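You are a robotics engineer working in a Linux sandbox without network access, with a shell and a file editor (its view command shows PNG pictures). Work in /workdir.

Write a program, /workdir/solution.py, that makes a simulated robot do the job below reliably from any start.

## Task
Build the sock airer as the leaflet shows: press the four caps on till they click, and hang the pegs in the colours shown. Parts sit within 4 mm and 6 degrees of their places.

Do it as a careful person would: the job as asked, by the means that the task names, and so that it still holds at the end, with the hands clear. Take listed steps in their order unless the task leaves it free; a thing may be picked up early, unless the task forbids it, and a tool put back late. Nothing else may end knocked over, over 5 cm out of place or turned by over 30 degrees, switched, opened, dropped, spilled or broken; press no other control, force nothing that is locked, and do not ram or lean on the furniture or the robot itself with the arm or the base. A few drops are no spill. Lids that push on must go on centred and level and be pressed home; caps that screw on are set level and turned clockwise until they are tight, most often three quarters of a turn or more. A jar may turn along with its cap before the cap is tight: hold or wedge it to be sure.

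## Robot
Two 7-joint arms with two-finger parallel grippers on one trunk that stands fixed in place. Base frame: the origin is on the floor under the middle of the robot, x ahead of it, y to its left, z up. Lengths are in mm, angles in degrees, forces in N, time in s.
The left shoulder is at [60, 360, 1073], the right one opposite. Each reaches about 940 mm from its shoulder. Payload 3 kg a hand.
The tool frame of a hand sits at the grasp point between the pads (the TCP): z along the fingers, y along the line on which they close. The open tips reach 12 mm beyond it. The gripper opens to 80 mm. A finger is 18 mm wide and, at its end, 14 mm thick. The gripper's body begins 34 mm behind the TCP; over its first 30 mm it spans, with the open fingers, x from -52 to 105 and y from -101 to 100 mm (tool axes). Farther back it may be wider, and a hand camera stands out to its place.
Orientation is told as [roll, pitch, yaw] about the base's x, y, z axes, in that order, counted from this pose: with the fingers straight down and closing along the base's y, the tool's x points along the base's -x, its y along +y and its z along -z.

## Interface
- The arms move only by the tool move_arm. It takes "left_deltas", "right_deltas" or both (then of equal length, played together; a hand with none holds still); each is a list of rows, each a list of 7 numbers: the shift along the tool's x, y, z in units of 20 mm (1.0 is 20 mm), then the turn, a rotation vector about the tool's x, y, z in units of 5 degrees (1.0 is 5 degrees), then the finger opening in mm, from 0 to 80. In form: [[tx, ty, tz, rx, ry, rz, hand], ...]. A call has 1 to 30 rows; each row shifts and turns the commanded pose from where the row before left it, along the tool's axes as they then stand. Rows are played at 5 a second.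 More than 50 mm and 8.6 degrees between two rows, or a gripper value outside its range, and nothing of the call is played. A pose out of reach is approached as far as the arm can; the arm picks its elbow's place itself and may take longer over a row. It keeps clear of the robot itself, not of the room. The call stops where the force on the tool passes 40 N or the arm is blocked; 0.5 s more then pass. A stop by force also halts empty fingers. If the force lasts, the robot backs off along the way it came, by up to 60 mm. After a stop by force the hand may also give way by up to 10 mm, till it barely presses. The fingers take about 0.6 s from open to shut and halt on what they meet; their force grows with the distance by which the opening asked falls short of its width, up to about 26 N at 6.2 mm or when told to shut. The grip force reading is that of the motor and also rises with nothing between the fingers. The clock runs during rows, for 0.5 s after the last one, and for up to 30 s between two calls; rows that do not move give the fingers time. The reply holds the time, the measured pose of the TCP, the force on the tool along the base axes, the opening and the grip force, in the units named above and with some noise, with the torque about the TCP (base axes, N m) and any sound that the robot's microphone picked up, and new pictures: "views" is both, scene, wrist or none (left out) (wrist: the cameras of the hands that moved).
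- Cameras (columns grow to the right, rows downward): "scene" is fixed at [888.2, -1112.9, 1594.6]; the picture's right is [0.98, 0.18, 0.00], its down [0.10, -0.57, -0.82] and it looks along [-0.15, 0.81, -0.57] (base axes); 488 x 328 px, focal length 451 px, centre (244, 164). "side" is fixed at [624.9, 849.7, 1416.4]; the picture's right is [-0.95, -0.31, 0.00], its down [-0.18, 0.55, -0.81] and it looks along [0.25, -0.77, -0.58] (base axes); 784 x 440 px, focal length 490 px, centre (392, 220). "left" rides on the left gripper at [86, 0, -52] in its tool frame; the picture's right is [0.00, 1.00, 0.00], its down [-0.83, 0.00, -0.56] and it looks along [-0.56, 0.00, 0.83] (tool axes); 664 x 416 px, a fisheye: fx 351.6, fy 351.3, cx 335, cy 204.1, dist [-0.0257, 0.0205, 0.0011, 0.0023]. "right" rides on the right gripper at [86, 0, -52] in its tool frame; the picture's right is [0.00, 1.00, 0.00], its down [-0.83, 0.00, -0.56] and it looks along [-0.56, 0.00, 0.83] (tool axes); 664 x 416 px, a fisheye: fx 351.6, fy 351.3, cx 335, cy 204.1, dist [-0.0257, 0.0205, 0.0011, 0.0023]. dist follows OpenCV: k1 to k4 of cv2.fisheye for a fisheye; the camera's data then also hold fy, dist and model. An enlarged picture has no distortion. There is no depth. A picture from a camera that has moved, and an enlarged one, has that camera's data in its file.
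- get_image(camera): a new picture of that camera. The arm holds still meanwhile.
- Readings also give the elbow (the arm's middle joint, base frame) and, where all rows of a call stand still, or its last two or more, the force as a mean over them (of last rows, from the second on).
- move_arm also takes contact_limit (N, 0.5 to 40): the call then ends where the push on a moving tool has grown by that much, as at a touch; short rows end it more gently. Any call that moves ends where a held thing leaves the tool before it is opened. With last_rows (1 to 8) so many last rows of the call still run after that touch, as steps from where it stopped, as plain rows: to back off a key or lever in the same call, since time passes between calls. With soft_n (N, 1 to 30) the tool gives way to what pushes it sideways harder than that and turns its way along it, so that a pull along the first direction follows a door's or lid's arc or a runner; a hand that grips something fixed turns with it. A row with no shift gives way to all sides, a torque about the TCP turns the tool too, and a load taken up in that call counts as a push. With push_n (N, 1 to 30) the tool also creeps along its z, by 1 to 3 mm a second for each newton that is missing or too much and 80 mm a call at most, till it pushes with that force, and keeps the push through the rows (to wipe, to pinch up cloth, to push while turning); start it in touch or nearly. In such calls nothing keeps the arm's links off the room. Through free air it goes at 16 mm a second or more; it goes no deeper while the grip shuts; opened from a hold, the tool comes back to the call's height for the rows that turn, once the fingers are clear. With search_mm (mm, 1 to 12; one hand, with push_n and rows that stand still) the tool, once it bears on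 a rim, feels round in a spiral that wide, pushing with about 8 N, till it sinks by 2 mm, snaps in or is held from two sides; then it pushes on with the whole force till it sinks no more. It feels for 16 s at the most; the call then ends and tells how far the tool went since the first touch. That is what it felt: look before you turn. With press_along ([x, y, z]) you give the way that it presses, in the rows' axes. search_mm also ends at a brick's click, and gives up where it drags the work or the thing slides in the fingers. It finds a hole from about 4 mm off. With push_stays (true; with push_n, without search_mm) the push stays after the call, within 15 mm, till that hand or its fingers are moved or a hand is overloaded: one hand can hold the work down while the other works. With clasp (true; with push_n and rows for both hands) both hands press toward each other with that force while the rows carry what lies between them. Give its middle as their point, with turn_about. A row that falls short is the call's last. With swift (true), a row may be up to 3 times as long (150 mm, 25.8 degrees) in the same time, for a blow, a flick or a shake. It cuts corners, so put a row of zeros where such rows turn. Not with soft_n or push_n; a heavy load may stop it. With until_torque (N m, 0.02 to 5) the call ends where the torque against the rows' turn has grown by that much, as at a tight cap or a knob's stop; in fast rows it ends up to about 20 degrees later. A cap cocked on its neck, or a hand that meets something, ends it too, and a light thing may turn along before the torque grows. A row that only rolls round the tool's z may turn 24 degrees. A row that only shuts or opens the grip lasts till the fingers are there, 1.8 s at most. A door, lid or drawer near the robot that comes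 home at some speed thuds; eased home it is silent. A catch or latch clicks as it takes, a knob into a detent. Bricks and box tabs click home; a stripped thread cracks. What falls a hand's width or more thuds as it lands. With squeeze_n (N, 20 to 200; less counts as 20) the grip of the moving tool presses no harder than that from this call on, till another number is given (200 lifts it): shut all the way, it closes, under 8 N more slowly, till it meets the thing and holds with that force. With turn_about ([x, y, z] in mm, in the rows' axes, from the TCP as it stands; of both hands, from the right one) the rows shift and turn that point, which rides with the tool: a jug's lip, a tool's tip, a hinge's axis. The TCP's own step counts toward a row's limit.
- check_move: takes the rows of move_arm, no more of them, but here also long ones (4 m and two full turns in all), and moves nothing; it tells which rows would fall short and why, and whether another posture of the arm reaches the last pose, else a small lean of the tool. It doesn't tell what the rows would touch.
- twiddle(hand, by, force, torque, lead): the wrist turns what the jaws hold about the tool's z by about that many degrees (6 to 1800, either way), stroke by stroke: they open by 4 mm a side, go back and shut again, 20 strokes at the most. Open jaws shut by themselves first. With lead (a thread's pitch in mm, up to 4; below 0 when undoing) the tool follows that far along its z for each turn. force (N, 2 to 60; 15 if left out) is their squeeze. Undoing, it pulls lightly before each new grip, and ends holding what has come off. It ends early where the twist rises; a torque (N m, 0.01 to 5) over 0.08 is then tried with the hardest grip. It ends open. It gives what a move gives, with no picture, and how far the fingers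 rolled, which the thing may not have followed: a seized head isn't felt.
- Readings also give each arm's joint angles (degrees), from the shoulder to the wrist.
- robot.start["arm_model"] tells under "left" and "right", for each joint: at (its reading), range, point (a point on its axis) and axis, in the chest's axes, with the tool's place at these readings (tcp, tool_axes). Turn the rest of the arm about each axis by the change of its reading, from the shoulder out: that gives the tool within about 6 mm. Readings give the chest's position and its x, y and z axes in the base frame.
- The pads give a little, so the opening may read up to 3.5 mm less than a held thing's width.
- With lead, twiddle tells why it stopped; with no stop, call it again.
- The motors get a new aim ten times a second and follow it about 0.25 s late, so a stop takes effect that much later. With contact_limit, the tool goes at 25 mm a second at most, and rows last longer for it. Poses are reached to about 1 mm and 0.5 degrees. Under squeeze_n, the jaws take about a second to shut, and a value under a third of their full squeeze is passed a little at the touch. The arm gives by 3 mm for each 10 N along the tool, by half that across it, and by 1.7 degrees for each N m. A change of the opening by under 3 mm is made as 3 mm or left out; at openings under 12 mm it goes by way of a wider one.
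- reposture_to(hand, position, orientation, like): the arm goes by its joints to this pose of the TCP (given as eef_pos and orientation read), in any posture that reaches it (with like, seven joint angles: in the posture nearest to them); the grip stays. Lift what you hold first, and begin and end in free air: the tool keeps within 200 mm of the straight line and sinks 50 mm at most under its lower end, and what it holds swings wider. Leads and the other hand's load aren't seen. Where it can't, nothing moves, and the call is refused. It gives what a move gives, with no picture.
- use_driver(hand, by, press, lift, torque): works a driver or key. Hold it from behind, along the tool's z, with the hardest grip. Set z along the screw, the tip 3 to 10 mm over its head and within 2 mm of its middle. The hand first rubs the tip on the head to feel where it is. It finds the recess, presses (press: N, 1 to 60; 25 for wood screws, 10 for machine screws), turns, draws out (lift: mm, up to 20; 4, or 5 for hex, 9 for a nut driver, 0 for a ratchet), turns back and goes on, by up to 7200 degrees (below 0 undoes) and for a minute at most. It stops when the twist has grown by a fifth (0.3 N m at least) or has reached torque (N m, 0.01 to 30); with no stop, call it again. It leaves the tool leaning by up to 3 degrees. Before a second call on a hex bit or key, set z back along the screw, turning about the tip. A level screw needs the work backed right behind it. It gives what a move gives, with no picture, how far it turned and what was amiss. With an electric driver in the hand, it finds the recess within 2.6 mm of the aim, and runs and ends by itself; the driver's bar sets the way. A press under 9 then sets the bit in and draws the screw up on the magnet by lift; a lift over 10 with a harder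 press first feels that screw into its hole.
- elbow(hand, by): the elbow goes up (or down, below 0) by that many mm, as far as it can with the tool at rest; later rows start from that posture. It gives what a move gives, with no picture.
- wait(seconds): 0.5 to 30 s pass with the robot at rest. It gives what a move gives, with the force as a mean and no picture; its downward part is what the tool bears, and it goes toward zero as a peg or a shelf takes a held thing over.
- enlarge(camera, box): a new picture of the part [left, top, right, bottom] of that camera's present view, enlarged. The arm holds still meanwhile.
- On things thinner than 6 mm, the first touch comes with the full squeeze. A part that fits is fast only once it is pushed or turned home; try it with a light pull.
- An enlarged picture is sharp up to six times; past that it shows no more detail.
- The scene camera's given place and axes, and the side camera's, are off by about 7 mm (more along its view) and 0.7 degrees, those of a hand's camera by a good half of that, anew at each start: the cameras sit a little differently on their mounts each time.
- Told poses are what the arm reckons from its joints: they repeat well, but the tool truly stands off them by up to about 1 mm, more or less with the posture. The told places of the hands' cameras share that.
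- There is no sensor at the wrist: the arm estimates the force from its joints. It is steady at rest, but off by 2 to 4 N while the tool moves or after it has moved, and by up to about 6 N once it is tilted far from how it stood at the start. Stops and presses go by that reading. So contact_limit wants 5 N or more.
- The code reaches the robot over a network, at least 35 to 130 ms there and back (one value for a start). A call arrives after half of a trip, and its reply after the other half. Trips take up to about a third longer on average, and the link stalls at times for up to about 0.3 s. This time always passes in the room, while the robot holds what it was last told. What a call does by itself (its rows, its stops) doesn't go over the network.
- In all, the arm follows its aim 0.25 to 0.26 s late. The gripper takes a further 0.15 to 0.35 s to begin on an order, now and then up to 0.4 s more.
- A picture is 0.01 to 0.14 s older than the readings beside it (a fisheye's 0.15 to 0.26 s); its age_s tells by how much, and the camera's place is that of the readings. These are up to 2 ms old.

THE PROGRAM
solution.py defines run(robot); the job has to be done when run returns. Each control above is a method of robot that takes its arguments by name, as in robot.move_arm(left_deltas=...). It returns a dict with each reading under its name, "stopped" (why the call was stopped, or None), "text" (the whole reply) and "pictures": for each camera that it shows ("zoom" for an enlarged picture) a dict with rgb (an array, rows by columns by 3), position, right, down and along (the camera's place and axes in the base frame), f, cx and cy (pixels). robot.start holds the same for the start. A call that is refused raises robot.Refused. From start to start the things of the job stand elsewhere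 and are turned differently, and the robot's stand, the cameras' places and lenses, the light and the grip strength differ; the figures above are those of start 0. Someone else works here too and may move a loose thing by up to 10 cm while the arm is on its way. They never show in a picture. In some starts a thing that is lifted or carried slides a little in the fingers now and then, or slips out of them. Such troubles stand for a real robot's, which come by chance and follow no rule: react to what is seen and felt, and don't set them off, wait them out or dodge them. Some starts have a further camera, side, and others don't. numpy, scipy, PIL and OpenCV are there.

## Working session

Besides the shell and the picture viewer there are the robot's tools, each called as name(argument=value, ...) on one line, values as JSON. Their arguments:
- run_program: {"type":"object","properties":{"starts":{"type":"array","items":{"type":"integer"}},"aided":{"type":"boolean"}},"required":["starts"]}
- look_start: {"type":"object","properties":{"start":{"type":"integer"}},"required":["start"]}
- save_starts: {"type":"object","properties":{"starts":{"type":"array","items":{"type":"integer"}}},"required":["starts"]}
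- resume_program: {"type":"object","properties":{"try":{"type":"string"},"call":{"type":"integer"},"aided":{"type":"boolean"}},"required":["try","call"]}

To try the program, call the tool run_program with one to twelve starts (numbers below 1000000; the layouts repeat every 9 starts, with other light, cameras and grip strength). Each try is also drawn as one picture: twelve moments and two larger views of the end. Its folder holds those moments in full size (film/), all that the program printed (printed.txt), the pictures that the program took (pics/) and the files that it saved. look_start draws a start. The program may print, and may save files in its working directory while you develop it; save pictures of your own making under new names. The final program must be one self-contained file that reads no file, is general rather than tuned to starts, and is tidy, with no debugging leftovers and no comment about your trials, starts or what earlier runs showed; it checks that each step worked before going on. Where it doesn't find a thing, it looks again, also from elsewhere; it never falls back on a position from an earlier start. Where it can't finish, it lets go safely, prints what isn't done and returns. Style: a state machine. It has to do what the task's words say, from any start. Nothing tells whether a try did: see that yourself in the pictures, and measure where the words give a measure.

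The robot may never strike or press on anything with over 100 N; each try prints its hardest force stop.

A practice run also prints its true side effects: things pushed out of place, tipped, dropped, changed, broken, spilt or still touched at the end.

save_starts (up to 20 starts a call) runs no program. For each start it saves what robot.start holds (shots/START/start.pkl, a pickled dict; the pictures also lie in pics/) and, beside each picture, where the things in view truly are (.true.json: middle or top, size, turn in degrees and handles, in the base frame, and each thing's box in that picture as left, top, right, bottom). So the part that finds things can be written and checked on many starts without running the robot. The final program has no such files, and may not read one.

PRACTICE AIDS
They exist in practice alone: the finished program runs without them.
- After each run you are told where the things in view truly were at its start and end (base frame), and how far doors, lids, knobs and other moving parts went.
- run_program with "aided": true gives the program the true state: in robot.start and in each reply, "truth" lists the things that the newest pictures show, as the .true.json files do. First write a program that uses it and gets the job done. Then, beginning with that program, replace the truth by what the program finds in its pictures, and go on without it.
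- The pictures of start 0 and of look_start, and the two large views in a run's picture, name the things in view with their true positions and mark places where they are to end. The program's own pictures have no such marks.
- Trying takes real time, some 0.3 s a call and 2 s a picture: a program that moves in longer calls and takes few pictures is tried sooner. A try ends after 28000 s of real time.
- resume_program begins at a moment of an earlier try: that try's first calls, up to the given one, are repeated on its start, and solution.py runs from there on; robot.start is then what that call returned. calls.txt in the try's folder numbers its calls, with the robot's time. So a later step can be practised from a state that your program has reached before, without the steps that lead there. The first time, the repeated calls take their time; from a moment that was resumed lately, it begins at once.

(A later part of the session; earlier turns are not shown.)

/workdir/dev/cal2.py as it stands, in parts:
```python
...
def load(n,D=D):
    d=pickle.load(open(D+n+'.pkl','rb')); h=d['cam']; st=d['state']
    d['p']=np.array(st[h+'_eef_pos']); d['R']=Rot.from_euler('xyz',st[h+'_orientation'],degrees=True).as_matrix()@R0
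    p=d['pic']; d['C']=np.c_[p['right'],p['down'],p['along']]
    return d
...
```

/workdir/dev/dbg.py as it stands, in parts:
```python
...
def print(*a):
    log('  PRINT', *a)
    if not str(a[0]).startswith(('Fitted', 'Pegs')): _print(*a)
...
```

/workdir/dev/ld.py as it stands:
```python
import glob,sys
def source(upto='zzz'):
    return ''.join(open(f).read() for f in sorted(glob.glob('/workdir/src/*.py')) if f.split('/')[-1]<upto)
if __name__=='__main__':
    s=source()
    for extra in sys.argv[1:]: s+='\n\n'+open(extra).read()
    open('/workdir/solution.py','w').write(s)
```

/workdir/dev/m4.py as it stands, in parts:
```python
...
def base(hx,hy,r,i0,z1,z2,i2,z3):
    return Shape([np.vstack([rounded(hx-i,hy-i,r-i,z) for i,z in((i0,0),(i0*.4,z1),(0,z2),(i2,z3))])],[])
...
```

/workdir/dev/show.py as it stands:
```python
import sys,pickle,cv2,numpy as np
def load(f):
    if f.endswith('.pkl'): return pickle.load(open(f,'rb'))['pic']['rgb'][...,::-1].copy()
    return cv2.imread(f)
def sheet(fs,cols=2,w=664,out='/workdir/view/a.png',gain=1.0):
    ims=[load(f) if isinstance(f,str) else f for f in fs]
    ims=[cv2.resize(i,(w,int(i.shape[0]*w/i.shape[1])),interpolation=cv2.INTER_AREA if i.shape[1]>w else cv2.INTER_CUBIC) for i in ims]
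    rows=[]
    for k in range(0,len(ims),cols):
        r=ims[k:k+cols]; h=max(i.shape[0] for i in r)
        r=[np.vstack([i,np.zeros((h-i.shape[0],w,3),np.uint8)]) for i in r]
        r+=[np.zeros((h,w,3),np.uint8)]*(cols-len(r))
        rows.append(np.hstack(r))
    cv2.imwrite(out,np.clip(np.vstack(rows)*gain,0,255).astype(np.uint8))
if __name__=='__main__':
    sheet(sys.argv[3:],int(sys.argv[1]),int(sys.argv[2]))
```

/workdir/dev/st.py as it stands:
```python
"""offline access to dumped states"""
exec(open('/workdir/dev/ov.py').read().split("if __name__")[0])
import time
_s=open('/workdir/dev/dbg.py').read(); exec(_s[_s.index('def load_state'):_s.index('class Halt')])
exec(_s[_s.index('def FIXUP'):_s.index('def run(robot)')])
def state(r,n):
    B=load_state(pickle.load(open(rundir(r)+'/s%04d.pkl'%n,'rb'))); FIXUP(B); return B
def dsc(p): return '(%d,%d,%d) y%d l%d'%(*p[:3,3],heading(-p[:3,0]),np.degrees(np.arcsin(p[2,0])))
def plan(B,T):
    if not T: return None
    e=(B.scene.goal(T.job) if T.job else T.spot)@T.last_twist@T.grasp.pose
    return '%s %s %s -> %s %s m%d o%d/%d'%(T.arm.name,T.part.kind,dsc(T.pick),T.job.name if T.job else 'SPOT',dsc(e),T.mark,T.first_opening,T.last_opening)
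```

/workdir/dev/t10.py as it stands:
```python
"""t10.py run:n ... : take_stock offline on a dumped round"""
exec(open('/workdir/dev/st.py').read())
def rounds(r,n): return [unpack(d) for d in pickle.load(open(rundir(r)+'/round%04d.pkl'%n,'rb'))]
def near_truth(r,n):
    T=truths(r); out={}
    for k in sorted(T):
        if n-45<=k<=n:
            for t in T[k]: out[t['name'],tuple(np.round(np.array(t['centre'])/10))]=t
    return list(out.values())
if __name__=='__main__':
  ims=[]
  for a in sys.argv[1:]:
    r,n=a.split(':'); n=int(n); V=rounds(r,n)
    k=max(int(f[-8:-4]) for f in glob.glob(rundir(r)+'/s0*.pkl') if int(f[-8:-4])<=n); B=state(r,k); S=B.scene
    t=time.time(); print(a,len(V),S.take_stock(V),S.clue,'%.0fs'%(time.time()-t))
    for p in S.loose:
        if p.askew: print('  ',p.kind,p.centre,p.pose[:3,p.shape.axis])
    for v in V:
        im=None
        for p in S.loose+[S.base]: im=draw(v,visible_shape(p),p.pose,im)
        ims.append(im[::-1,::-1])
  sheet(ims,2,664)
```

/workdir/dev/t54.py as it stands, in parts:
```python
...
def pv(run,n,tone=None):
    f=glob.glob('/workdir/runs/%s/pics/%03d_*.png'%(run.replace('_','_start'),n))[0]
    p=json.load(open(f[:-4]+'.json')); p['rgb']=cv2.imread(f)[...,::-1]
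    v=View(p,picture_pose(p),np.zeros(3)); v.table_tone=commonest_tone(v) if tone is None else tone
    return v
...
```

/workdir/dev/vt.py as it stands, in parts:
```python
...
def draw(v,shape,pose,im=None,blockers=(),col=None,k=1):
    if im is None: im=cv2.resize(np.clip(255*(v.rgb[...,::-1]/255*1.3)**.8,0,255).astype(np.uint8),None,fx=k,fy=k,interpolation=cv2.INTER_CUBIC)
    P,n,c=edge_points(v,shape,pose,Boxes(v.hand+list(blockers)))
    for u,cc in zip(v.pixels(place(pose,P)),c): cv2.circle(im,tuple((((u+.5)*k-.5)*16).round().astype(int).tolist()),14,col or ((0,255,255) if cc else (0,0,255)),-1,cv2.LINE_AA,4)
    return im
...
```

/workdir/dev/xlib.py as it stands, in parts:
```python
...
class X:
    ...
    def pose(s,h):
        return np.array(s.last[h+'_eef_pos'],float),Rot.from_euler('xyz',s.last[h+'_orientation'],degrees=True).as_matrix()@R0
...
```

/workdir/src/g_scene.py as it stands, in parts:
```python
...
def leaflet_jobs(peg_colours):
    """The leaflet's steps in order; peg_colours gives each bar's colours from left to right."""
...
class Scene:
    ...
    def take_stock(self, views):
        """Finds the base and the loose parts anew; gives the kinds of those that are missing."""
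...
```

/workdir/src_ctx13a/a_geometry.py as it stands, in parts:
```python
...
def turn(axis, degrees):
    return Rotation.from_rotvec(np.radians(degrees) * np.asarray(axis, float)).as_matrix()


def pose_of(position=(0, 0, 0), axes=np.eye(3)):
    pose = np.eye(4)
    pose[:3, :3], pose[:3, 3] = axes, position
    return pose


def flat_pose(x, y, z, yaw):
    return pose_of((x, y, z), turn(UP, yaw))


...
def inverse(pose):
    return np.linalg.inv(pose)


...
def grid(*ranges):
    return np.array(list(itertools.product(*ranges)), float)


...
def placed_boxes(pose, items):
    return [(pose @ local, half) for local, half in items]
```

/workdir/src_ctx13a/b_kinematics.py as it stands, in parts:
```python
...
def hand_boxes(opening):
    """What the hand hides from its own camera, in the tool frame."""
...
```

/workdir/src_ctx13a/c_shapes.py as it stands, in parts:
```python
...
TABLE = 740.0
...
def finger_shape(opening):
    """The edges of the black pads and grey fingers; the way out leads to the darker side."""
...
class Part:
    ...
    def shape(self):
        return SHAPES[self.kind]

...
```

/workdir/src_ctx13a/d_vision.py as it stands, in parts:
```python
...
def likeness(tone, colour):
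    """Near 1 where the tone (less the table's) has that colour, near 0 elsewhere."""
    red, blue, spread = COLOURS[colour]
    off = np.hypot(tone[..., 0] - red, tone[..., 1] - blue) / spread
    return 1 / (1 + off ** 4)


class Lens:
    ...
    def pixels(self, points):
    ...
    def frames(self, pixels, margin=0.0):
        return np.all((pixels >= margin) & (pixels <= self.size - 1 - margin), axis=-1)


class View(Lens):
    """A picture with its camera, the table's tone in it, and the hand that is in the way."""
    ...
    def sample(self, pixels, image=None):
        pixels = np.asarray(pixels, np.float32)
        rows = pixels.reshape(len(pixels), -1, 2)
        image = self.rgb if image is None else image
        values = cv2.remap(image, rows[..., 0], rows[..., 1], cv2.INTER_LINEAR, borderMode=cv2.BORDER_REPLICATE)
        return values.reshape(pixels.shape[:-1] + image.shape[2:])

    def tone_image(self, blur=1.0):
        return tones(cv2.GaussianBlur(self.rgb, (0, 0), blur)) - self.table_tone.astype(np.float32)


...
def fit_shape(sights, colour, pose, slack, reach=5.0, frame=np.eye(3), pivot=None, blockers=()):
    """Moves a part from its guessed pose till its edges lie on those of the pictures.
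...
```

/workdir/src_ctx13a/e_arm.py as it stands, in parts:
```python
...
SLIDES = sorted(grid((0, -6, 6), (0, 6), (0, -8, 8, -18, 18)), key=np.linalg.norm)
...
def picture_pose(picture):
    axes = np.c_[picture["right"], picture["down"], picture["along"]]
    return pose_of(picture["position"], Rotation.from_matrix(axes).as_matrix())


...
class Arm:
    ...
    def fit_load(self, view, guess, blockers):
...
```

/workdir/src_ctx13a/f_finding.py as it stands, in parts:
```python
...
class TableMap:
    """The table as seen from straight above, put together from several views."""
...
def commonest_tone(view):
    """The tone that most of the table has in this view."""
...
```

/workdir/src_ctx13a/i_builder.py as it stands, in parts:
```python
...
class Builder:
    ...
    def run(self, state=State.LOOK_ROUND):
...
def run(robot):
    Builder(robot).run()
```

View /workdir/view/a.png

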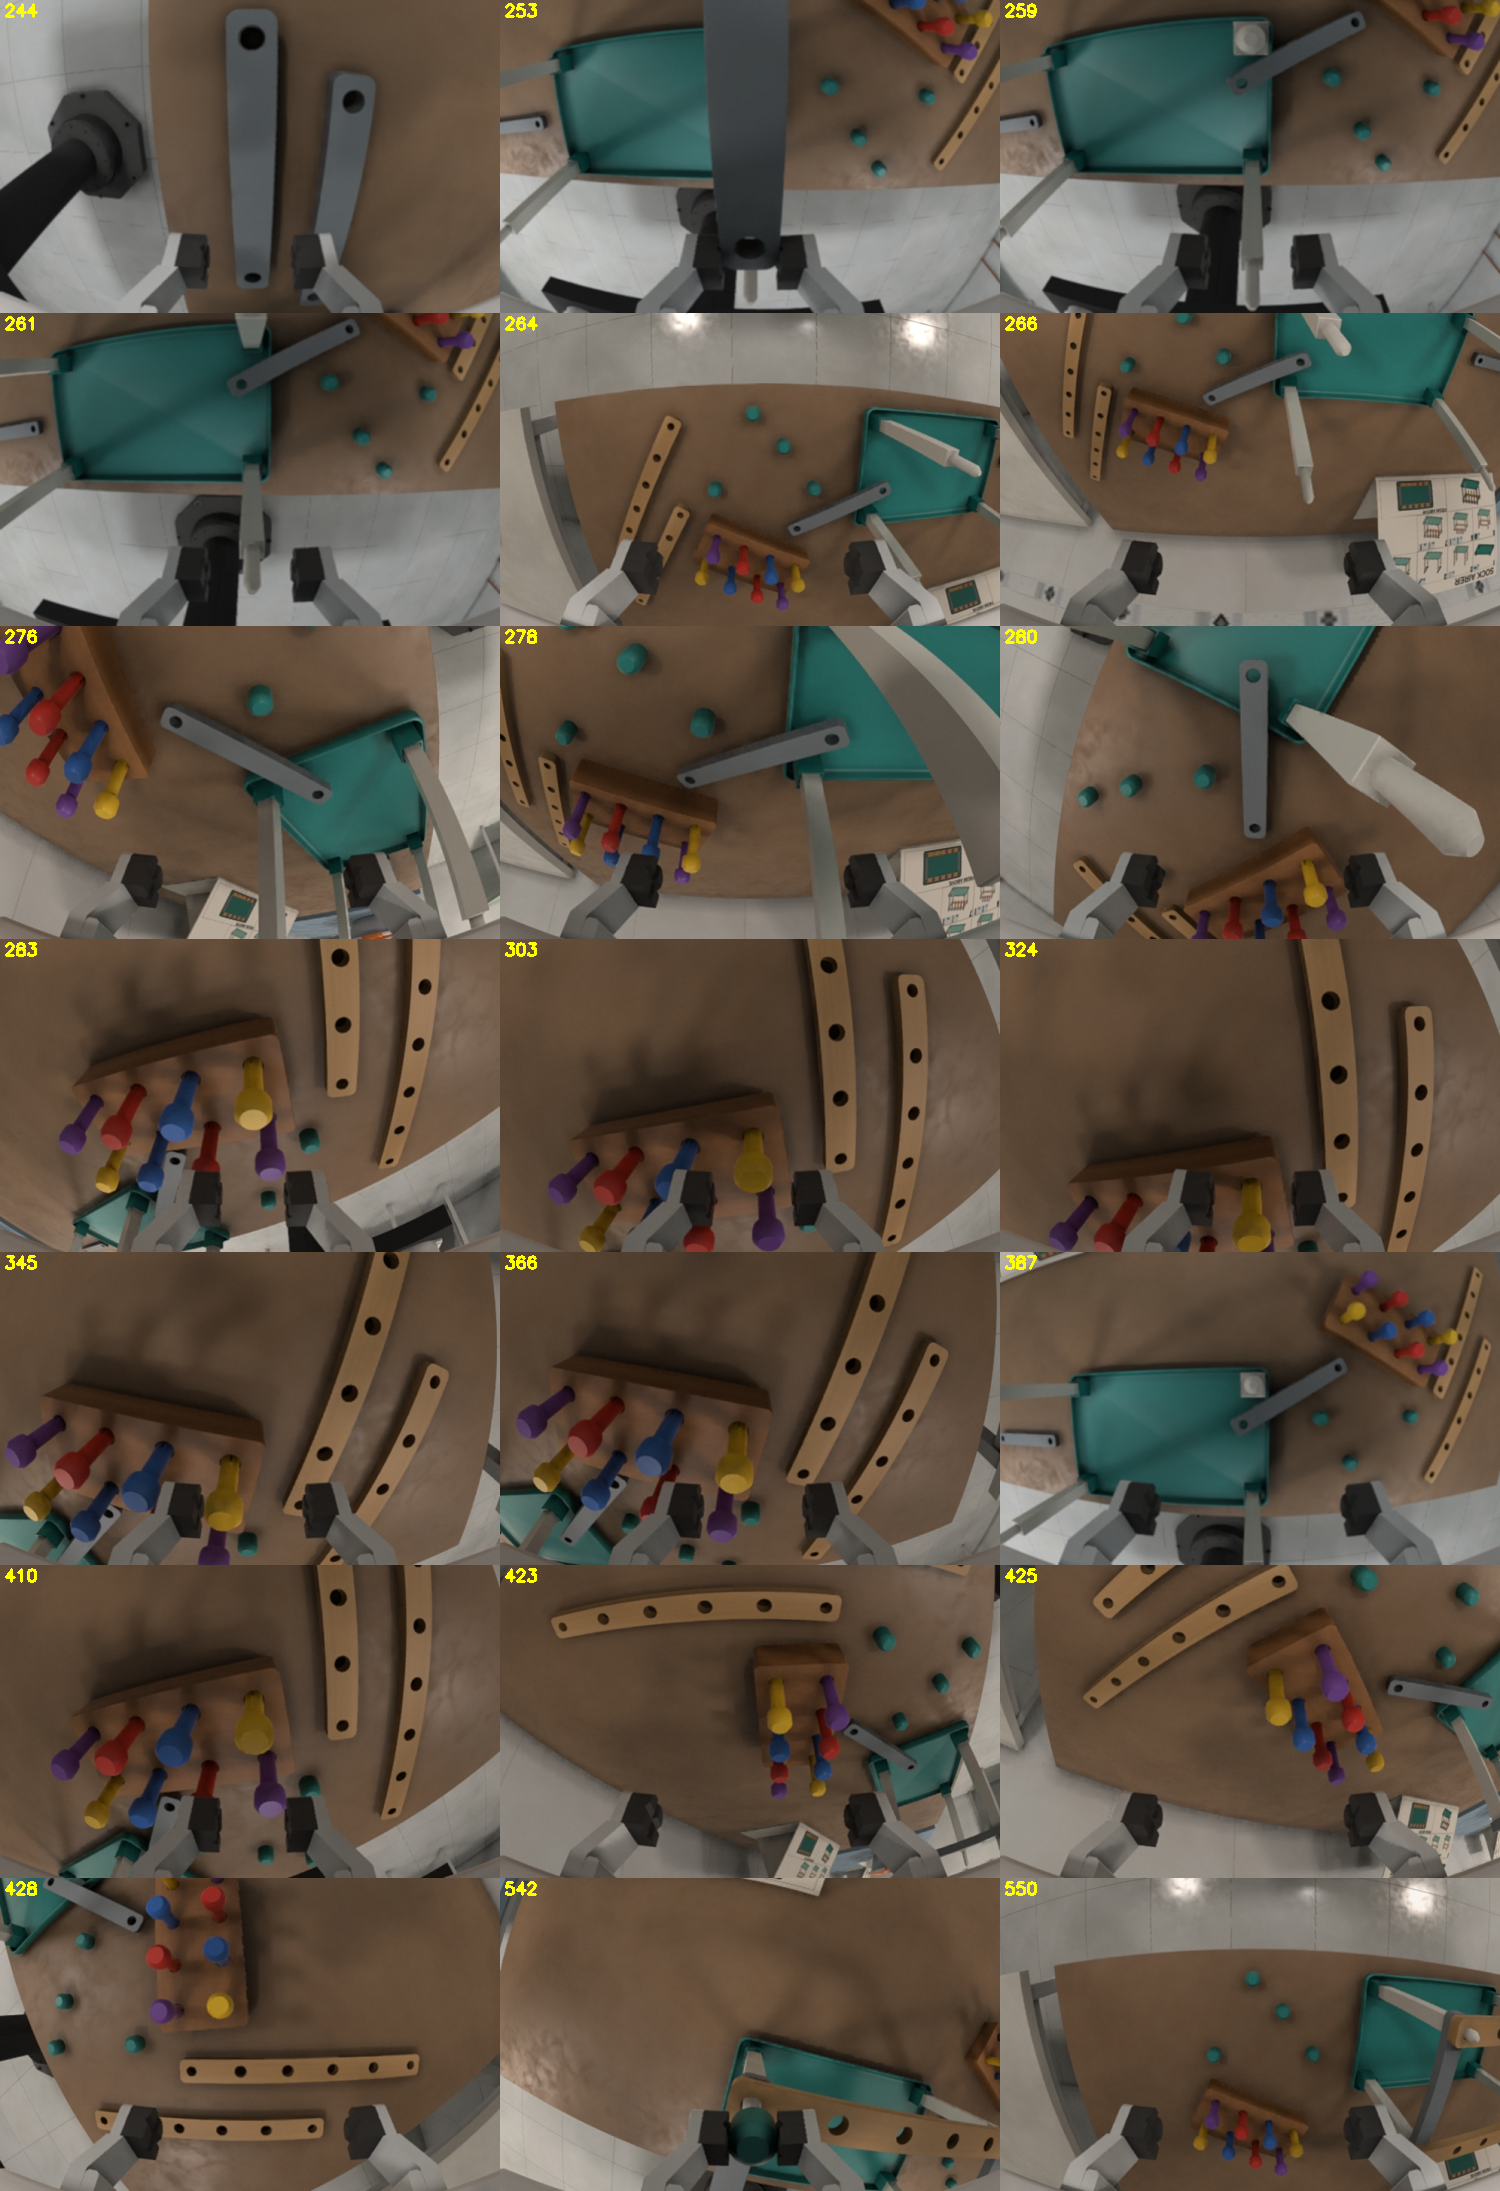

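```bash
cd /workdir/dev; cat ov.py | head -40; cat > rp.py <<'EOF'
"""views rebuilt from the pictures of a clean run"""
from st import *
import json
class Run:
    def __init__(s,run):
        s.dir='/workdir/runs/%s/pics/'%run.replace('_','_start'); s.err={}; s.tone={}
        s.mount={}
        for name in ('right','left'):
            names=sorted(glob.glob(s.dir+'*_%s.json'%name)); ns=[int(f.split('/')[-1][:3]) for f in names]
            s.mount[name]=pose_of((86,0,-52),np.array([[0,1,0],[-.829,0,-.559],[-.559,0,.829]]).T)
            s.mount[name][:3,:3]=Rotation.from_matrix(s.mount[name][:3,:3]).as_matrix()
            M=s.mount[name]
            sights=[(View(s.pic(n)[0],M,np.zeros(3)),finger_shape(o)) for n,o in zip(ns[1:3],(30,80))]
            frame,eye=M[:3,:3],M[:3,3]
            fits=[fit_shape(sights,None,pose_of(frame@g),(2.5,2.5,4,.25,.25,.25),3,frame,eye) for g in grid((0,-3,3),(0,-3,3),(0,-5,5))]
            b=max(fits,key=lambda f:f.support); s.err[name]=inverse(b.pose); print(name,'calib %.2f'%b.support,b.pose[:3,3].round(1))
            s.tone[name]=np.zeros(3); s.tone[name]=commonest_tone(s.view(ns[3]))
    def pic(s,n):
        f=[f for f in glob.glob(s.dir+'%03d_*.png'%n) if 'left' in f[-9:] or 'right' in f[-10:]][0]
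        p=json.load(open(f[:-4]+'.json')); p['rgb']=cv2.imread(f)[...,::-1]
        return p,f[:-4].split('_')[-1]
    def tool(s,n):
        p,name=s.pic(n); return picture_pose(p)@inverse(s.mount[name])
    def view(s,n,opening=80):
        p,name=s.pic(n); tool=s.tool(n)
        return View(p,tool@s.err[name]@s.mount[name],s.tone[name],placed_boxes(tool,hand_boxes(opening)))
EOF
cat > t55.py <<'EOF'
from rp import *
np.set_printoptions(precision=2,suppress=True)
R=Run('036_500')
S=Scene(); S.jobs=leaflet_jobs({'far':['purple','purple','blue','blue'],'near':['red','red','yellow','yellow']})
S.base=Part('base','teal',flat_pose(689,-2,TABLE,1))
for j in S.jobs[:4]: j.part=Part('leg','white',S.base.pose@j.seat); j.done=True
_e=TableMap.examine; _s=TableMap.examine_in_space
def e(t,p,reach=7.):
    m=_e(t,p,reach)
    if p.colour=='yellow' and m>.3: print('  ex %.2f'%m,p.centre,p.pose[:3,2])
    return m
def es(t,p,sl):
    m=_s(t,p,sl)
    if p.colour=='yellow' and m>.3: print('  sp %.2f'%m,p.centre,p.pose[:3,2],p.askew)
    return m
TableMap.examine=e; TableMap.examine_in_space=es
for ns in ([264,266,269,272],[264,266,269,272,276,278,280]):
    V=[R.view(n) for n in ns]
    print(S.take_stock(V))
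    for p in S.loose:
        if p.askew or p.colour=='yellow': print(p.kind,p.colour,p.centre,p.pose[:3,p.shape.axis],p.askew)
v=V[0]
for name,pt in (('yellow head',(834,-388,820)),('yellow shank',(834,-388,790)),('y2',(849,-245,820)),('block',(850,-320,772))):
    for v in V:
        px=v.pixels(np.array([pt],float))
        if v.frames(px)[0]: t=v.sample(px,v.tone_image())[0]; print(name,t,'%.2f'%likeness(t,'yellow'),end=' | ')
    print()
EOF
OMP_NUM_THREADS=1 python3 t55.py
```

```text
"""ov.py run cols width n... : overlays of the fits in these pictures"""
exec(open('/workdir/dev/vt.py').read())
import glob
def unpack(d):
    v=object.__new__(View); v.__dict__.update(d); v.rgb=cv2.imdecode(d['rgb'],1).astype(np.float32); return v
def rundir(r): return sorted(glob.glob('/workdir/runs/%s*'%r.replace('_','_start')))[0]
def fits(r):
    out=[]
    with open(rundir(r)+'/fits.pkl','rb') as f:
        while True:
            try: out.append(pickle.load(f))
            except EOFError: return out
def view(r,n): return unpack(pickle.load(open(rundir(r)+'/v%04d.pkl'%n,'rb')))
def truths(r):
    out={}
    with open(rundir(r)+'/truth.pkl','rb') as f:
        while True:
            try: n,t,T=pickle.load(f); out[n]=T
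            except EOFError: return out
def shape_of(f): return SHAPES.get(f['kind'],PEG_ABOVE_BLOCK)
def again(r,f,v=None): return fit_shape([(v or view(r,f['n']),shape_of(f))],f['colour'],f['pose'],f['slack'],f['reach'],f['frame'],f['pivot'],f['blockers'])
def overlay(r,n,k=2):
    v=view(r,n); im=None; best={}
    for f in fits(r):
        if f['n']==n and f['fit'][1]>=best.get(f['kind'],{'fit':(0,-1)})['fit'][1]: best[f['kind']]=f
    for f in best.values(): im=draw(v,shape_of(f),f['fit'][0],im,f['blockers'],k=k)
    im=im[::-1,::-1].copy(); cv2.putText(im,'%d %s '%(n,f['state'])+' '.join('%s %.2f'%(a,f['fit'][1]) for a,f in best.items()),(10,40),0,1.3,(0,255,0),2)
    return im
if __name__=='__main__':
    sheet([overlay(sys.argv[1],int(n)) for n in sys.argv[4:]],int(sys.argv[2]),int(sys.argv[3]))
right calib 0.97 [-2.1  0.3  2.2]
left calib 1.00 [-3.  -0.8  1.6]
  ex 0.66 [ 835.94 -388.86  786.  ] [0. 0. 1.]
  ex 0.90 [ 850.69 -245.92  786.  ] [0. 0. 1.]
  ex 0.32 [ 908.68 -229.46  748.21] [-0.93 -0.36  0.06]
  ex 0.31 [ 892.48 -235.02  748.21] [0.96 0.26 0.06]
  sp 0.66 [ 835.71 -388.94  786.  ] [0. 0. 1.] False
  sp 0.44 [ 830.45 -389.3   821.64] [-0.63  0.26  0.74] True
  sp 0.68 [ 815.01 -374.88  840.98] [ 0.64 -0.43 -0.64] True
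  sp 0.52 [ 834.83 -388.8   786.32] [0.01 0.   1.  ] True
[]
peg yellow [ 850.69 -245.92  786.  ] [0. 0. 1.] False
rail grey [ 748.75 -180.47  763.49] [ 0.5  -0.86 -0.14] True
peg yellow [ 835.71 -388.94  786.  ] [0. 0. 1.] False
  ex 0.38 [ 835.94 -388.86  786.  ] [0. 0. 1.]
  ex 0.88 [ 851.35 -246.69  786.  ] [0. 0. 1.]
  sp 0.50 [ 835.64 -388.93  786.  ] [0. 0. 1.] False
  sp 0.59 [ 815.52 -373.18  828.74] [ 0.72 -0.57 -0.39] True
  sp 0.37 [ 838.34 -390.26  820.68] [-0.67  0.5   0.55] True
  sp 0.55 [ 821.69 -378.57  824.39] [ 0.72 -0.55 -0.43] True
  sp 0.69 [ 857.4  -405.59  803.51] [-0.68  0.52  0.52] True
  sp 0.42 [ 848.24 -400.99  815.09] [ 0.75 -0.53 -0.4 ] True
  sp 0.70 [ 857.6  -405.69  803.21] [-0.68  0.52  0.52] True
  sp 0.34 [ 834.88 -388.83  786.58] [0.01 0.01 1.  ] True
[]
peg yellow [ 851.35 -246.69  786.  ] [0. 0. 1.] False
rail grey [ 751.53 -180.06  759.8 ] [-0.5   0.85  0.14] True
peg yellow [ 857.6  -405.69  803.21] [-0.68  0.52  0.52] True
yellow head [ 0.03 -1.06  0.38] 1.00 | yellow head [ 0.03 -1.    0.28] 1.00 | yellow head [ 0.03 -0.96  0.19] 1.00 | 
yellow shank [ 0.07 -1.45 -0.01] 0.79 | yellow shank [ 0.08 -0.37 -0.25] 0.29 | yellow shank [ 0.84  0.16 -0.43] 0.02 | yellow shank [ 0.17  0.89 -0.24] 0.01 | yellow shank [ 0.09 -1.27 -0.24] 0.97 | 
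y2 [ 0.01 -1.08  0.45] 1.00 | y2 [ 0.02 -1.04  0.46] 1.00 | y2 [-0.21  0.18  0.55] 0.04 | y2 [ 0.01 -1.09  0.59] 1.00 | y2 [ 0.02 -1.08  0.47] 1.00 | y2 [ 0.01 -0.98  0.5 ] 1.00 | 
block [ 0.82  0.   -0.63] 0.03 | block [ 0.14 -0.16 -0.34] 0.12 | block [-0.34  0.6  -0.49] 0.01 | block [ 0.2  -0.16 -0.34] 0.12 | block [ 0.13 -0.12 -0.36] 0.10 | block [-0.75  0.76 -0.64] 0.01 | 
```

```bash
cd /workdir/dev; cat sb.py; cat vt.py | head -40; cat > t56.py <<'EOF'
from rp import *
np.set_printoptions(precision=2,suppress=True)
R=Run('036_500')
tool=R.tool(253); v=R.view(253,21.1); print(dsc(tool), dsc(R.tool(244)))
rail=Part('rail','grey',flat_pose(690,-129,926+38+16,0))
hold=inverse(tool)@rail.pose; print(hold)
A=object.__new__(Arm); A.load=rail; A.pose=tool; A.hold=hold
out=[]
for dx,dz,swing in list(SLIDES)+[(dx,0,s) for dx in (0,-10,10) for s in (-50,-40,-30,30,40,50)]:
    fit=A.fit_load(v,tool@pose_of((dx,0,dz),turn(Y,swing))@hold,[])
    d=inverse(tool)@fit.pose@inverse(hold)
    out.append(fit)
    print((dx,dz,swing),'%.2f/%d'%(fit.support,fit.seen),np.array(fit.firm),d[:3,3],Rotation.from_matrix(d[:3,:3]).as_rotvec(degrees=True))
EOF
OMP_NUM_THREADS=1 python3 t56.py
```

```text
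"""stock benchmark: sb.py [-v] run[:n] ..."""
exec(open('/workdir/dev/t10.py').read().split("if __name__")[0])
import os
def cases(a):
    if ':' in a: r,n=a.split(':'); return [(r,int(k)) for k in n.split(',')]
    return [(a,int(f[-8:-4])) for f in sorted(glob.glob(rundir(a)+'/round*.pkl'))]
def truth_at(r,n):
    T=truths(r); out=[]; first=max([k for k in [int(l.split('#')[1].split()[0]) for l in open(rundir(r)+'/log.txt') if l.startswith(('RECOVER','LAY_DOWN'))] if k<=n]+[0])
    for k in sorted(T):
        if first<k<=n: out+=[t for t in T[k] if not any(t['name']==u['name'] and np.linalg.norm(np.subtract(t['centre'],u['centre']))<4 for u in out)]
    return out
def fix(B):
    B.scene.__dict__.setdefault('clue',None); B.detours=0
    for a in B.arms: a.__dict__.setdefault('span',0)
    return B
def err(p,T):
    return min((np.linalg.norm(p.centre-t['centre']) for t in T if p.kind in t['name'].split()[-1] and (p.kind!='peg' or p.colour in t['name'])),default=-1)
def scene_at(r,n):
    k=max(int(f[-8:-4]) for f in glob.glob(rundir(r)+'/s0*.pkl') if int(f[-8:-4])<=n); B=fix(state(r,k))
    B.scene.loose=[p for p in B.scene.loose if p.centre[2]<TABLE+47 or p.askew]
    return B
if __name__=='__main__':
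    MARK={}
    def spy(name):
        f=getattr(TableMap,name)
        def g(s,p,*a,**k):
            m=f(s,p,*a,**k); MARK[id(p)]=(m,p); return m
        setattr(TableMap,name,g)
    spy('examine'); spy('examine_in_space')
    for a in sys.argv[1:]:
        for r,n in cases(a):
            V=rounds(r,n); B=scene_at(r,n); S=B.scene; T=truth_at(r,n); t=time.process_time(); MARK.clear()
            try: miss=S.take_stock(V)
            except Trouble as e: print(r,n,e); continue
            low={}
            for p in S.loose: low[p.kind]=min(low.get(p.kind,9),MARK.get(id(p),(0,))[0])
            print(r,n,'v%d'%len(V),'%.0fs'%(time.process_time()-t),' '.join('%s%.2f'%(k[0],m) for k,m in sorted(low.items())),'MISS %s'%miss if miss else '','clue' if S.clue is not None else '',
                  *['[%s%s %s e%.0f m%.2f]'%(p.kind,'*'*p.askew,np.round(place(inverse(S.base.pose),p.centre)).astype(int),err(p,T),MARK.get(id(p),(0,))[0]) for p in S.loose if p.askew or (err(p,T)>7 and not p.in_block) or p.kind in('cap','peg') and not p.upright or id(p) not in MARK],flush=True)
import ld,pickle,sys
exec(ld.source())
from show import sheet
np.set_printoptions(precision=2,suppress=True,linewidth=200)
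def told(p): return pose_of(p['position'],Rotation.from_matrix(np.c_[p['right'],p['down'],p['along']]).as_matrix())
def epose(e): return pose_of(e[:3],Rotation.from_rotvec(np.radians(e[3:6])).as_matrix())
def loadv(f,e=np.zeros(6),tone=(.2,-.25,4.3)):
    d=pickle.load(open(f,'rb')); h=d['cam']; st=d['state']
    tool=pose_of(st[h+'_eef_pos'],Rotation.from_euler('xyz',st[h+'_orientation'],degrees=True).as_matrix()@FINGERS_DOWN)
    cam=told(d['pic']); cam[:3,3]=place(tool,(86,0,-52))
    if isinstance(e,np.ndarray) and e.ndim==1:
        M=pose_of((86,0,-52),np.array([[0,1,0],[-.827,0,-.562],[-.562,0,.827]]).T); e=M@epose(e)@inverse(M)
    v=View(d['pic'],tool@e@inverse(tool)@cam,np.array(tone),placed_boxes(tool,hand_boxes(st[h+'_grip_width']))); v.tool=tool; v.state=st; v.opening=st[h+'_grip_width']
    return v
def draw(v,shape,pose,im=None,blockers=(),col=None,k=1):
    if im is None: im=cv2.resize(np.clip(255*(v.rgb[...,::-1]/255*1.3)**.8,0,255).astype(np.uint8),None,fx=k,fy=k,interpolation=cv2.INTER_CUBIC)
    P,n,c=edge_points(v,shape,pose,Boxes(v.hand+list(blockers)))
    for u,cc in zip(v.pixels(place(pose,P)),c): cv2.circle(im,tuple((((u+.5)*k-.5)*16).round().astype(int).tolist()),14,col or ((0,255,255) if cc else (0,0,255)),-1,cv2.LINE_AA,4)
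    return im
FLAT=(10,10,.01,.01,.01,5)
right calib 0.97 [-2.1  0.3  2.2]
left calib 1.00 [-3.  -0.8  1.6]
(688,-129,989) y-179 l10 (622,299,800) y-88 l9
[[ 0.98  0.01  0.18 -0.4 ]
 [ 0.01 -1.   -0.01 -0.38]
 [ 0.18  0.01 -0.98  9.4 ]
 [ 0.    0.    0.    1.  ]]
(np.float64(0.0), np.float64(0.0), np.float64(0.0)) 0.78/245 [0.01 0.88 0.82 0.92 0.94 0.87] [6.05 0.33 1.56] [ 0.14  1.48 -1.45]
(np.float64(0.0), np.float64(6.0), np.float64(0.0)) 0.78/244 [0.   0.88 0.82 0.92 0.81 0.87] [6.28 0.33 1.72] [ 0.05  1.59 -1.48]
(np.float64(-6.0), np.float64(0.0), np.float64(0.0)) 0.75/246 [0.01 0.86 0.74 0.89 0.69 0.83] [3.73 0.36 1.2 ] [ 0.18  1.48 -1.43]
(np.float64(6.0), np.float64(0.0), np.float64(0.0)) 0.78/244 [0.02 0.88 0.84 0.92 0.95 0.88] [6.52 0.32 1.54] [ 0.15  1.39 -1.44]
(np.float64(0.0), np.float64(0.0), np.float64(-8.0)) 0.79/242 [0.01 0.88 0.84 0.91 0.93 0.87] [6.43 0.32 1.54] [ 0.14  1.41 -1.45]
(np.float64(0.0), np.float64(0.0), np.float64(8.0)) 0.78/245 [0.   0.88 0.82 0.93 0.94 0.87] [6.25 0.34 1.7 ] [ 0.15  1.58 -1.46]
(np.float64(-6.0), np.float64(6.0), np.float64(0.0)) 0.77/243 [0.03 0.87 0.76 0.91 0.7  0.85] [5.33 0.37 1.85] [ 0.1   1.87 -1.48]
(np.float64(6.0), np.float64(6.0), np.float64(0.0)) 0.79/242 [0.   0.88 0.85 0.92 0.81 0.87] [7.6  0.31 1.89] [-0.    1.58 -1.48]
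(np.float64(0.0), np.float64(6.0), np.float64(-8.0)) 0.78/246 [0.02 0.87 0.82 0.91 0.81 0.87] [6.64 0.32 1.65] [ 0.05  1.48 -1.46]
(np.float64(0.0), np.float64(6.0), np.float64(8.0)) 0.78/244 [0.01 0.88 0.81 0.92 0.81 0.87] [5.93 0.35 1.81] [ 0.06  1.74 -1.48]
(np.float64(-6.0), np.float64(0.0), np.float64(-8.0)) 0.73/247 [0.01 0.86 0.7  0.86 0.54 0.81] [2.11 0.36 0.87] [ 0.16  1.37 -1.43]
(np.float64(-6.0), np.float64(0.0), np.float64(8.0)) 0.66/268 [0.   0.85 0.47 0.88 0.48 0.81] [1.16 0.4  1.04] [ 0.18  1.66 -1.45]
(np.float64(6.0), np.float64(0.0), np.float64(-8.0)) 0.78/244 [0.02 0.88 0.84 0.91 0.96 0.88] [6.53 0.32 1.47] [ 0.17  1.32 -1.43]
(np.float64(6.0), np.float64(0.0), np.float64(8.0)) 0.78/243 [0.02 0.87 0.82 0.93 0.94 0.88] [6.57 0.32 1.63] [ 0.13  1.47 -1.45]
(np.float64(-6.0), np.float64(6.0), np.float64(-8.0)) 0.77/244 [0.03 0.87 0.24 0.9  0.69 0.85] [5.27 0.36 1.76] [ 0.08  1.78 -1.48]
(np.float64(-6.0), np.float64(6.0), np.float64(8.0)) 0.73/251 [0.01 0.87 0.69 0.9  0.44 0.83] [2.84 0.35 1.14] [ 0.12  1.52 -1.42]
(np.float64(6.0), np.float64(6.0), np.float64(-8.0)) 0.79/243 [0.   0.88 0.85 0.91 0.84 0.87] [7.6  0.3  1.77] [ 0.02  1.46 -1.47]
(np.float64(6.0), np.float64(6.0), np.float64(8.0)) 0.78/244 [0.02 0.88 0.83 0.92 0.8  0.87] [6.68 0.32 1.74] [-0.    1.56 -1.48]
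(np.float64(0.0), np.float64(0.0), np.float64(-18.0)) 0.77/243 [0.01 0.87 0.62 0.9  0.87 0.86] [5.87 0.34 1.47] [ 0.15  1.41 -1.45]
(np.float64(0.0), np.float64(0.0), np.float64(18.0)) 0.77/243 [0.03 0.87 0.25 0.9  0.87 0.87] [5.37 0.36 1.81] [ 0.14  1.82 -1.46]
(np.float64(0.0), np.float64(6.0), np.float64(-18.0)) 0.79/242 [0.   0.88 0.82 0.91 0.83 0.87] [6.5  0.33 1.68] [ 0.04  1.52 -1.48]
(np.float64(0.0), np.float64(6.0), np.float64(18.0)) 0.65/258 [0.01 0.77 0.67 0.58 0.94 0.85] [4.97 0.44 2.52] [-0.03  2.59 -1.59]
(np.float64(-6.0), np.float64(0.0), np.float64(-18.0)) 0.73/248 [0.01 0.86 0.69 0.86 0.48 0.81] [2.09 0.35 0.7 ] [ 0.15  1.21 -1.41]
(np.float64(-6.0), np.float64(0.0), np.float64(18.0)) 0.67/260 [0.01 0.86 0.55 0.9  0.68 0.82] [-1.2   0.34  0.23] [ 0.17  1.24 -1.36]
(np.float64(6.0), np.float64(0.0), np.float64(-18.0)) 0.79/244 [0.   0.89 0.85 0.9  0.96 0.87] [7.   0.32 1.42] [ 0.19  1.19 -1.44]
(np.float64(6.0), np.float64(0.0), np.float64(18.0)) 0.79/242 [0.01 0.88 0.88 0.9  0.92 0.86] [10.06  0.3   2.42] [ 0.09  1.72 -1.47]
(np.float64(-6.0), np.float64(6.0), np.float64(-18.0)) 0.79/243 [0.01 0.88 0.81 0.91 0.71 0.85] [6.   0.34 1.69] [ 0.07  1.62 -1.47]
(np.float64(-6.0), np.float64(6.0), np.float64(18.0)) 0.67/262 [0.01 0.86 0.58 0.89 0.39 0.83] [-0.33  0.33  0.47] [ 0.14  1.33 -1.37]
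(np.float64(6.0), np.float64(6.0), np.float64(-18.0)) 0.81/236 [0.03 0.89 0.89 0.9  0.93 0.86] [10.    0.27  2.04] [ 0.05  1.33 -1.46]
(np.float64(6.0), np.float64(6.0), np.float64(18.0)) 0.79/237 [0.02 0.87 0.89 0.87 0.93 0.89] [13.9   0.26  3.06] [ 0.01  1.81 -1.5 ]
(0, 0, -50) 0.36/239 [0.   0.45 0.26 0.42 0.01 0.4 ] [ 4.87 -0.2  -2.84] [ -0.72 -24.64   1.86]
(0, 0, -40) 0.39/255 [0.   0.48 0.27 0.43 0.02 0.41] [ 8.03 -0.13 -1.64] [ -0.28 -16.22   0.86]
(0, 0, -30) 0.79/241 [0.   0.88 0.82 0.9  0.94 0.86] [6.16 0.33 1.47] [ 0.15  1.36 -1.45]
(0, 0, 30) 0.66/261 [0.   0.86 0.37 0.14 0.71 0.84] [-1.26  0.32  0.32] [ 0.13  1.33 -1.35]
(0, 0, 40) 0.18/214 [0.03 0.18 0.18 0.25 0.14 0.18] [-6.33  0.25  2.51] [ 0.21 38.65  1.31]
(0, 0, 50) 0.44/116 [0.96 0.06 0.96 0.09 1.   0.05] [ 2.02 -0.13  0.97] [-0.51 49.38 -0.42]
(-10, 0, -50) 0.32/198 [0.   0.41 0.06 0.42 0.   0.38] [-6.07  0.32 -1.  ] [ -1.29 -27.63   2.04]
(-10, 0, -40) 0.33/215 [0.   0.42 0.14 0.42 0.01 0.39] [-2.71  0.33  0.01] [ -0.82 -20.42   1.31]
(-10, 0, -30) 0.44/246 [0.   0.56 0.22 0.44 0.02 0.41] [-2.23  0.01 -2.97] [ 0.17 -5.12 -0.53]
(-10, 0, 30) 0.27/297 [0.   0.48 0.05 0.49 0.1  0.37] [-7.64 -0.19  2.14] [ 0.04 22.8   2.54]
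(-10, 0, 40) 0.54/209 [0.27 0.35 0.61 0.4  0.24 0.34] [-18.37  -0.01   6.23] [ 0.31 40.68 -0.65]
(-10, 0, 50) 0.37/115 [0.28 0.55 0.28 0.54 0.38 0.79] [-7.76 -0.06 -2.89] [-0.08 49.53 -0.13]
(10, 0, -50) 0.38/264 [0.   0.47 0.61 0.42 0.01 0.42] [12.03 -0.1  -0.49] [ -0.69 -22.3    1.52]
(10, 0, -40) 0.80/240 [0.02 0.89 0.85 0.88 0.97 0.88] [7.15 0.31 1.2 ] [ 0.31  0.95 -1.4 ]
(10, 0, -30) 0.80/240 [0.04 0.89 0.95 0.89 0.97 0.88] [7.07 0.32 1.28] [ 0.29  1.04 -1.41]
(10, 0, 30) 0.85/215 [0.02 0.89 0.88 0.36 0.97 0.97] [22.64  0.17  4.36] [ 0.06  1.85 -1.49]
(10, 0, 40) 0.09/233 [0.1  0.07 0.11 0.03 0.07 0.04] [ 9.56  0.19 -0.63] [-0.11 41.02  0.36]
(10, 0, 50) 0.50/148 [0.55 0.25 0.66 0.23 0.62 0.27] [12.51 -0.09 -1.41] [-0.38 50.52 -0.09]
```

```bash
cd /workdir/dev; cat > t56.py <<'EOF'
from rp import *
np.set_printoptions(precision=2,suppress=True)
R=Run('036_500')
tool=R.tool(253); v=R.view(253,21.1)
rail=Part('rail','grey',flat_pose(690,-129,926+38+16,0))
hold=inverse(tool)@rail.pose
A=object.__new__(Arm); A.load=rail; A.pose=tool; A.hold=hold
out=[]
for by in range(-72,73,8):
    fit=A.fit_load(v,rail.pose@pose_of(by*X),[])
    d=inverse(rail.pose)@fit.pose
    out.append(fit)
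    print(by,'%.2f/%d'%(fit.support,fit.seen),np.array(fit.firm),d[:3,3],Rotation.from_matrix(d[:3,:3]).as_rotvec(degrees=True))
b=max(out,key=lambda f:f.support)
cv2.imwrite('/workdir/view/a.png',np.hstack([draw(v,rail.shape,p,k=1) for p in (rail.pose,b.pose)]))
EOF
OMP_NUM_THREADS=1 python3 t56.py; grep -h "load #" ../runs/0{30,33}_start*/log.txt | sed 's/\[ */[/g' | awk '{print}' | python3 -c "
import sys,re,numpy as np
for l in sys.stdin:
    m=re.search(r'load #(\d+) (\w+) best (\S+) slid \[(.*?)\] \[(.*?)\]',l)
    s=np.array(m[4].split(),float); r=np.array(m[5].split(),float)
    if np.linalg.norm(s)>5 or np.linalg.norm(r)>6 or float(m[3])<.7: print(l.strip()[:140])
"
```

```text
right calib 0.97 [-2.1  0.3  2.2]
left calib 1.00 [-3.  -0.8  1.6]
-72 0.41/92 [0.17 0.45 0.44 0.05 0.09 0.  ] [-66.13  -0.36  -0.18] [-0.05 -0.6   0.11]
-64 0.42/92 [0.15 0.5  0.4  0.09 0.11 0.11] [-65.68  -0.31   0.86] [-0.02 -0.11  0.07]
-56 0.36/142 [0.   0.56 0.   0.19 0.02 0.16] [-44.91  -0.89  -0.77] [-0.03 -1.06  0.98]
-48 0.47/163 [0.01 0.67 0.1  0.32 0.07 0.4 ] [-34.84  -0.84   0.59] [-0.05  0.15  1.11]
-40 0.51/181 [0.   0.72 0.03 0.41 0.14 0.57] [-27.71  -0.79   0.45] [-0.05  0.02  1.2 ]
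-32 0.56/202 [0.   0.77 0.06 0.59 0.27 0.66] [-20.38  -0.66   0.05] [-0.04 -0.39  1.23]
-24 0.58/226 [0.   0.79 0.14 0.78 0.33 0.71] [-13.69  -0.54  -0.05] [-0.05 -0.58  1.26]
-16 0.65/243 [0.   0.84 0.32 0.87 0.76 0.8 ] [-6.06 -0.41 -0.06] [-0.06 -0.74  1.3 ]
-8 0.67/266 [0.   0.86 0.66 0.87 0.49 0.81] [ 1.35 -0.32 -0.42] [-0.07 -1.33  1.41]
0 0.78/245 [0.01 0.88 0.82 0.92 0.94 0.87] [ 6.46 -0.22 -0.45] [-0.1  -1.49  1.44]
8 0.80/238 [0.03 0.88 0.89 0.91 0.95 0.87] [10.52 -0.13 -0.37] [-0.1  -1.5   1.45]
16 0.85/224 [0.11 0.92 0.28 0.98 0.8  0.97] [17.92  0.07 -0.06] [-0.1  -1.36  1.44]
24 0.87/216 [0.01 0.91 0.42 0.99 0.95 0.99] [25.44  0.24  0.  ] [-0.11 -1.52  1.46]
32 0.90/224 [1.   0.92 1.   0.99 1.   1.  ] [31.23  0.43  0.72] [-0.15 -0.52  1.4 ]
40 0.85/227 [0.38 0.92 0.08 0.99 0.71 1.  ] [33.04  0.47  0.7 ] [-0.19 -0.66  1.39]
48 0.80/241 [0.39 0.91 0.2  0.99 0.52 1.  ] [48.31  0.85  0.84] [-0.11 -0.82  1.41]
56 0.80/244 [0.16 0.91 0.25 0.99 0.8  1.  ] [48.67  0.86  0.91] [-0.1  -0.76  1.42]
64 0.78/252 [0.1  0.93 0.09 0.99 0.54 1.  ] [66.67  1.3   1.1 ] [-0.1  -1.33  1.43]
72 0.78/253 [0.18 0.91 0.15 0.99 0.87 1.  ] [71.82  1.43  1.19] [-0.13 -1.08  1.43]
load #238 rail best 0.00 slid [-0.3  0.7  0.3] [-0.2 -0.1 -0.1] err [-0.1 -0.4 -0.4] cpu 0.1
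load #448 cap best 0.75 slid [-0.2 -0.1 -0.4] [0.1  6.8 -0.1]  cpu 0.9
load #214 rail best 0.93 slid [-2.3 -0.6  4.7] [-0.   0.3 -0.1] err [-0.6 -1.2 -1.2] cpu 1.3
load #433 peg best 0.93 slid [-0.3 -0.1 -0.4] [-0.1  6.4 -0. ]  cpu 1.2
load #457 peg best 0.91 slid [5.  0.  1.1] [0.  -22.1  -0. ] err [-11.8   0.6   3.8] cpu 1.0
load #234 rail best 0.00 slid [-0.5  0.3 -0.3] [-0.1 -0.6 -0.2] err [-0.3  0.1 -0.1] cpu 0.1
load #490 peg best 0.71 slid [0.8 -0.3 -2.8] [-1.1 37.2  0. ] err [-2.8  1.1 -1.5] cpu 0.7
load #578 peg best 0.97 slid [-2.3  0.1  0.3] [-0.2 10.8 -0. ]  cpu 1.0
load #384 cap best 0.95 slid [7.3  0.  -2.8] [-0.1 -14.   -0. ]  cpu 0.9
load #434 peg best 0.67 slid [-0.2  0.4 -0.3] [-0.   0.1 -0. ] err [-1.6  0.3 -0.9] cpu 2.2
load #95 leg best 0.99 slid [10.9  0.4 12.5] [-0.3  1.6  0.4] err [1.1 -0.4  3.2] cpu 1.7
```

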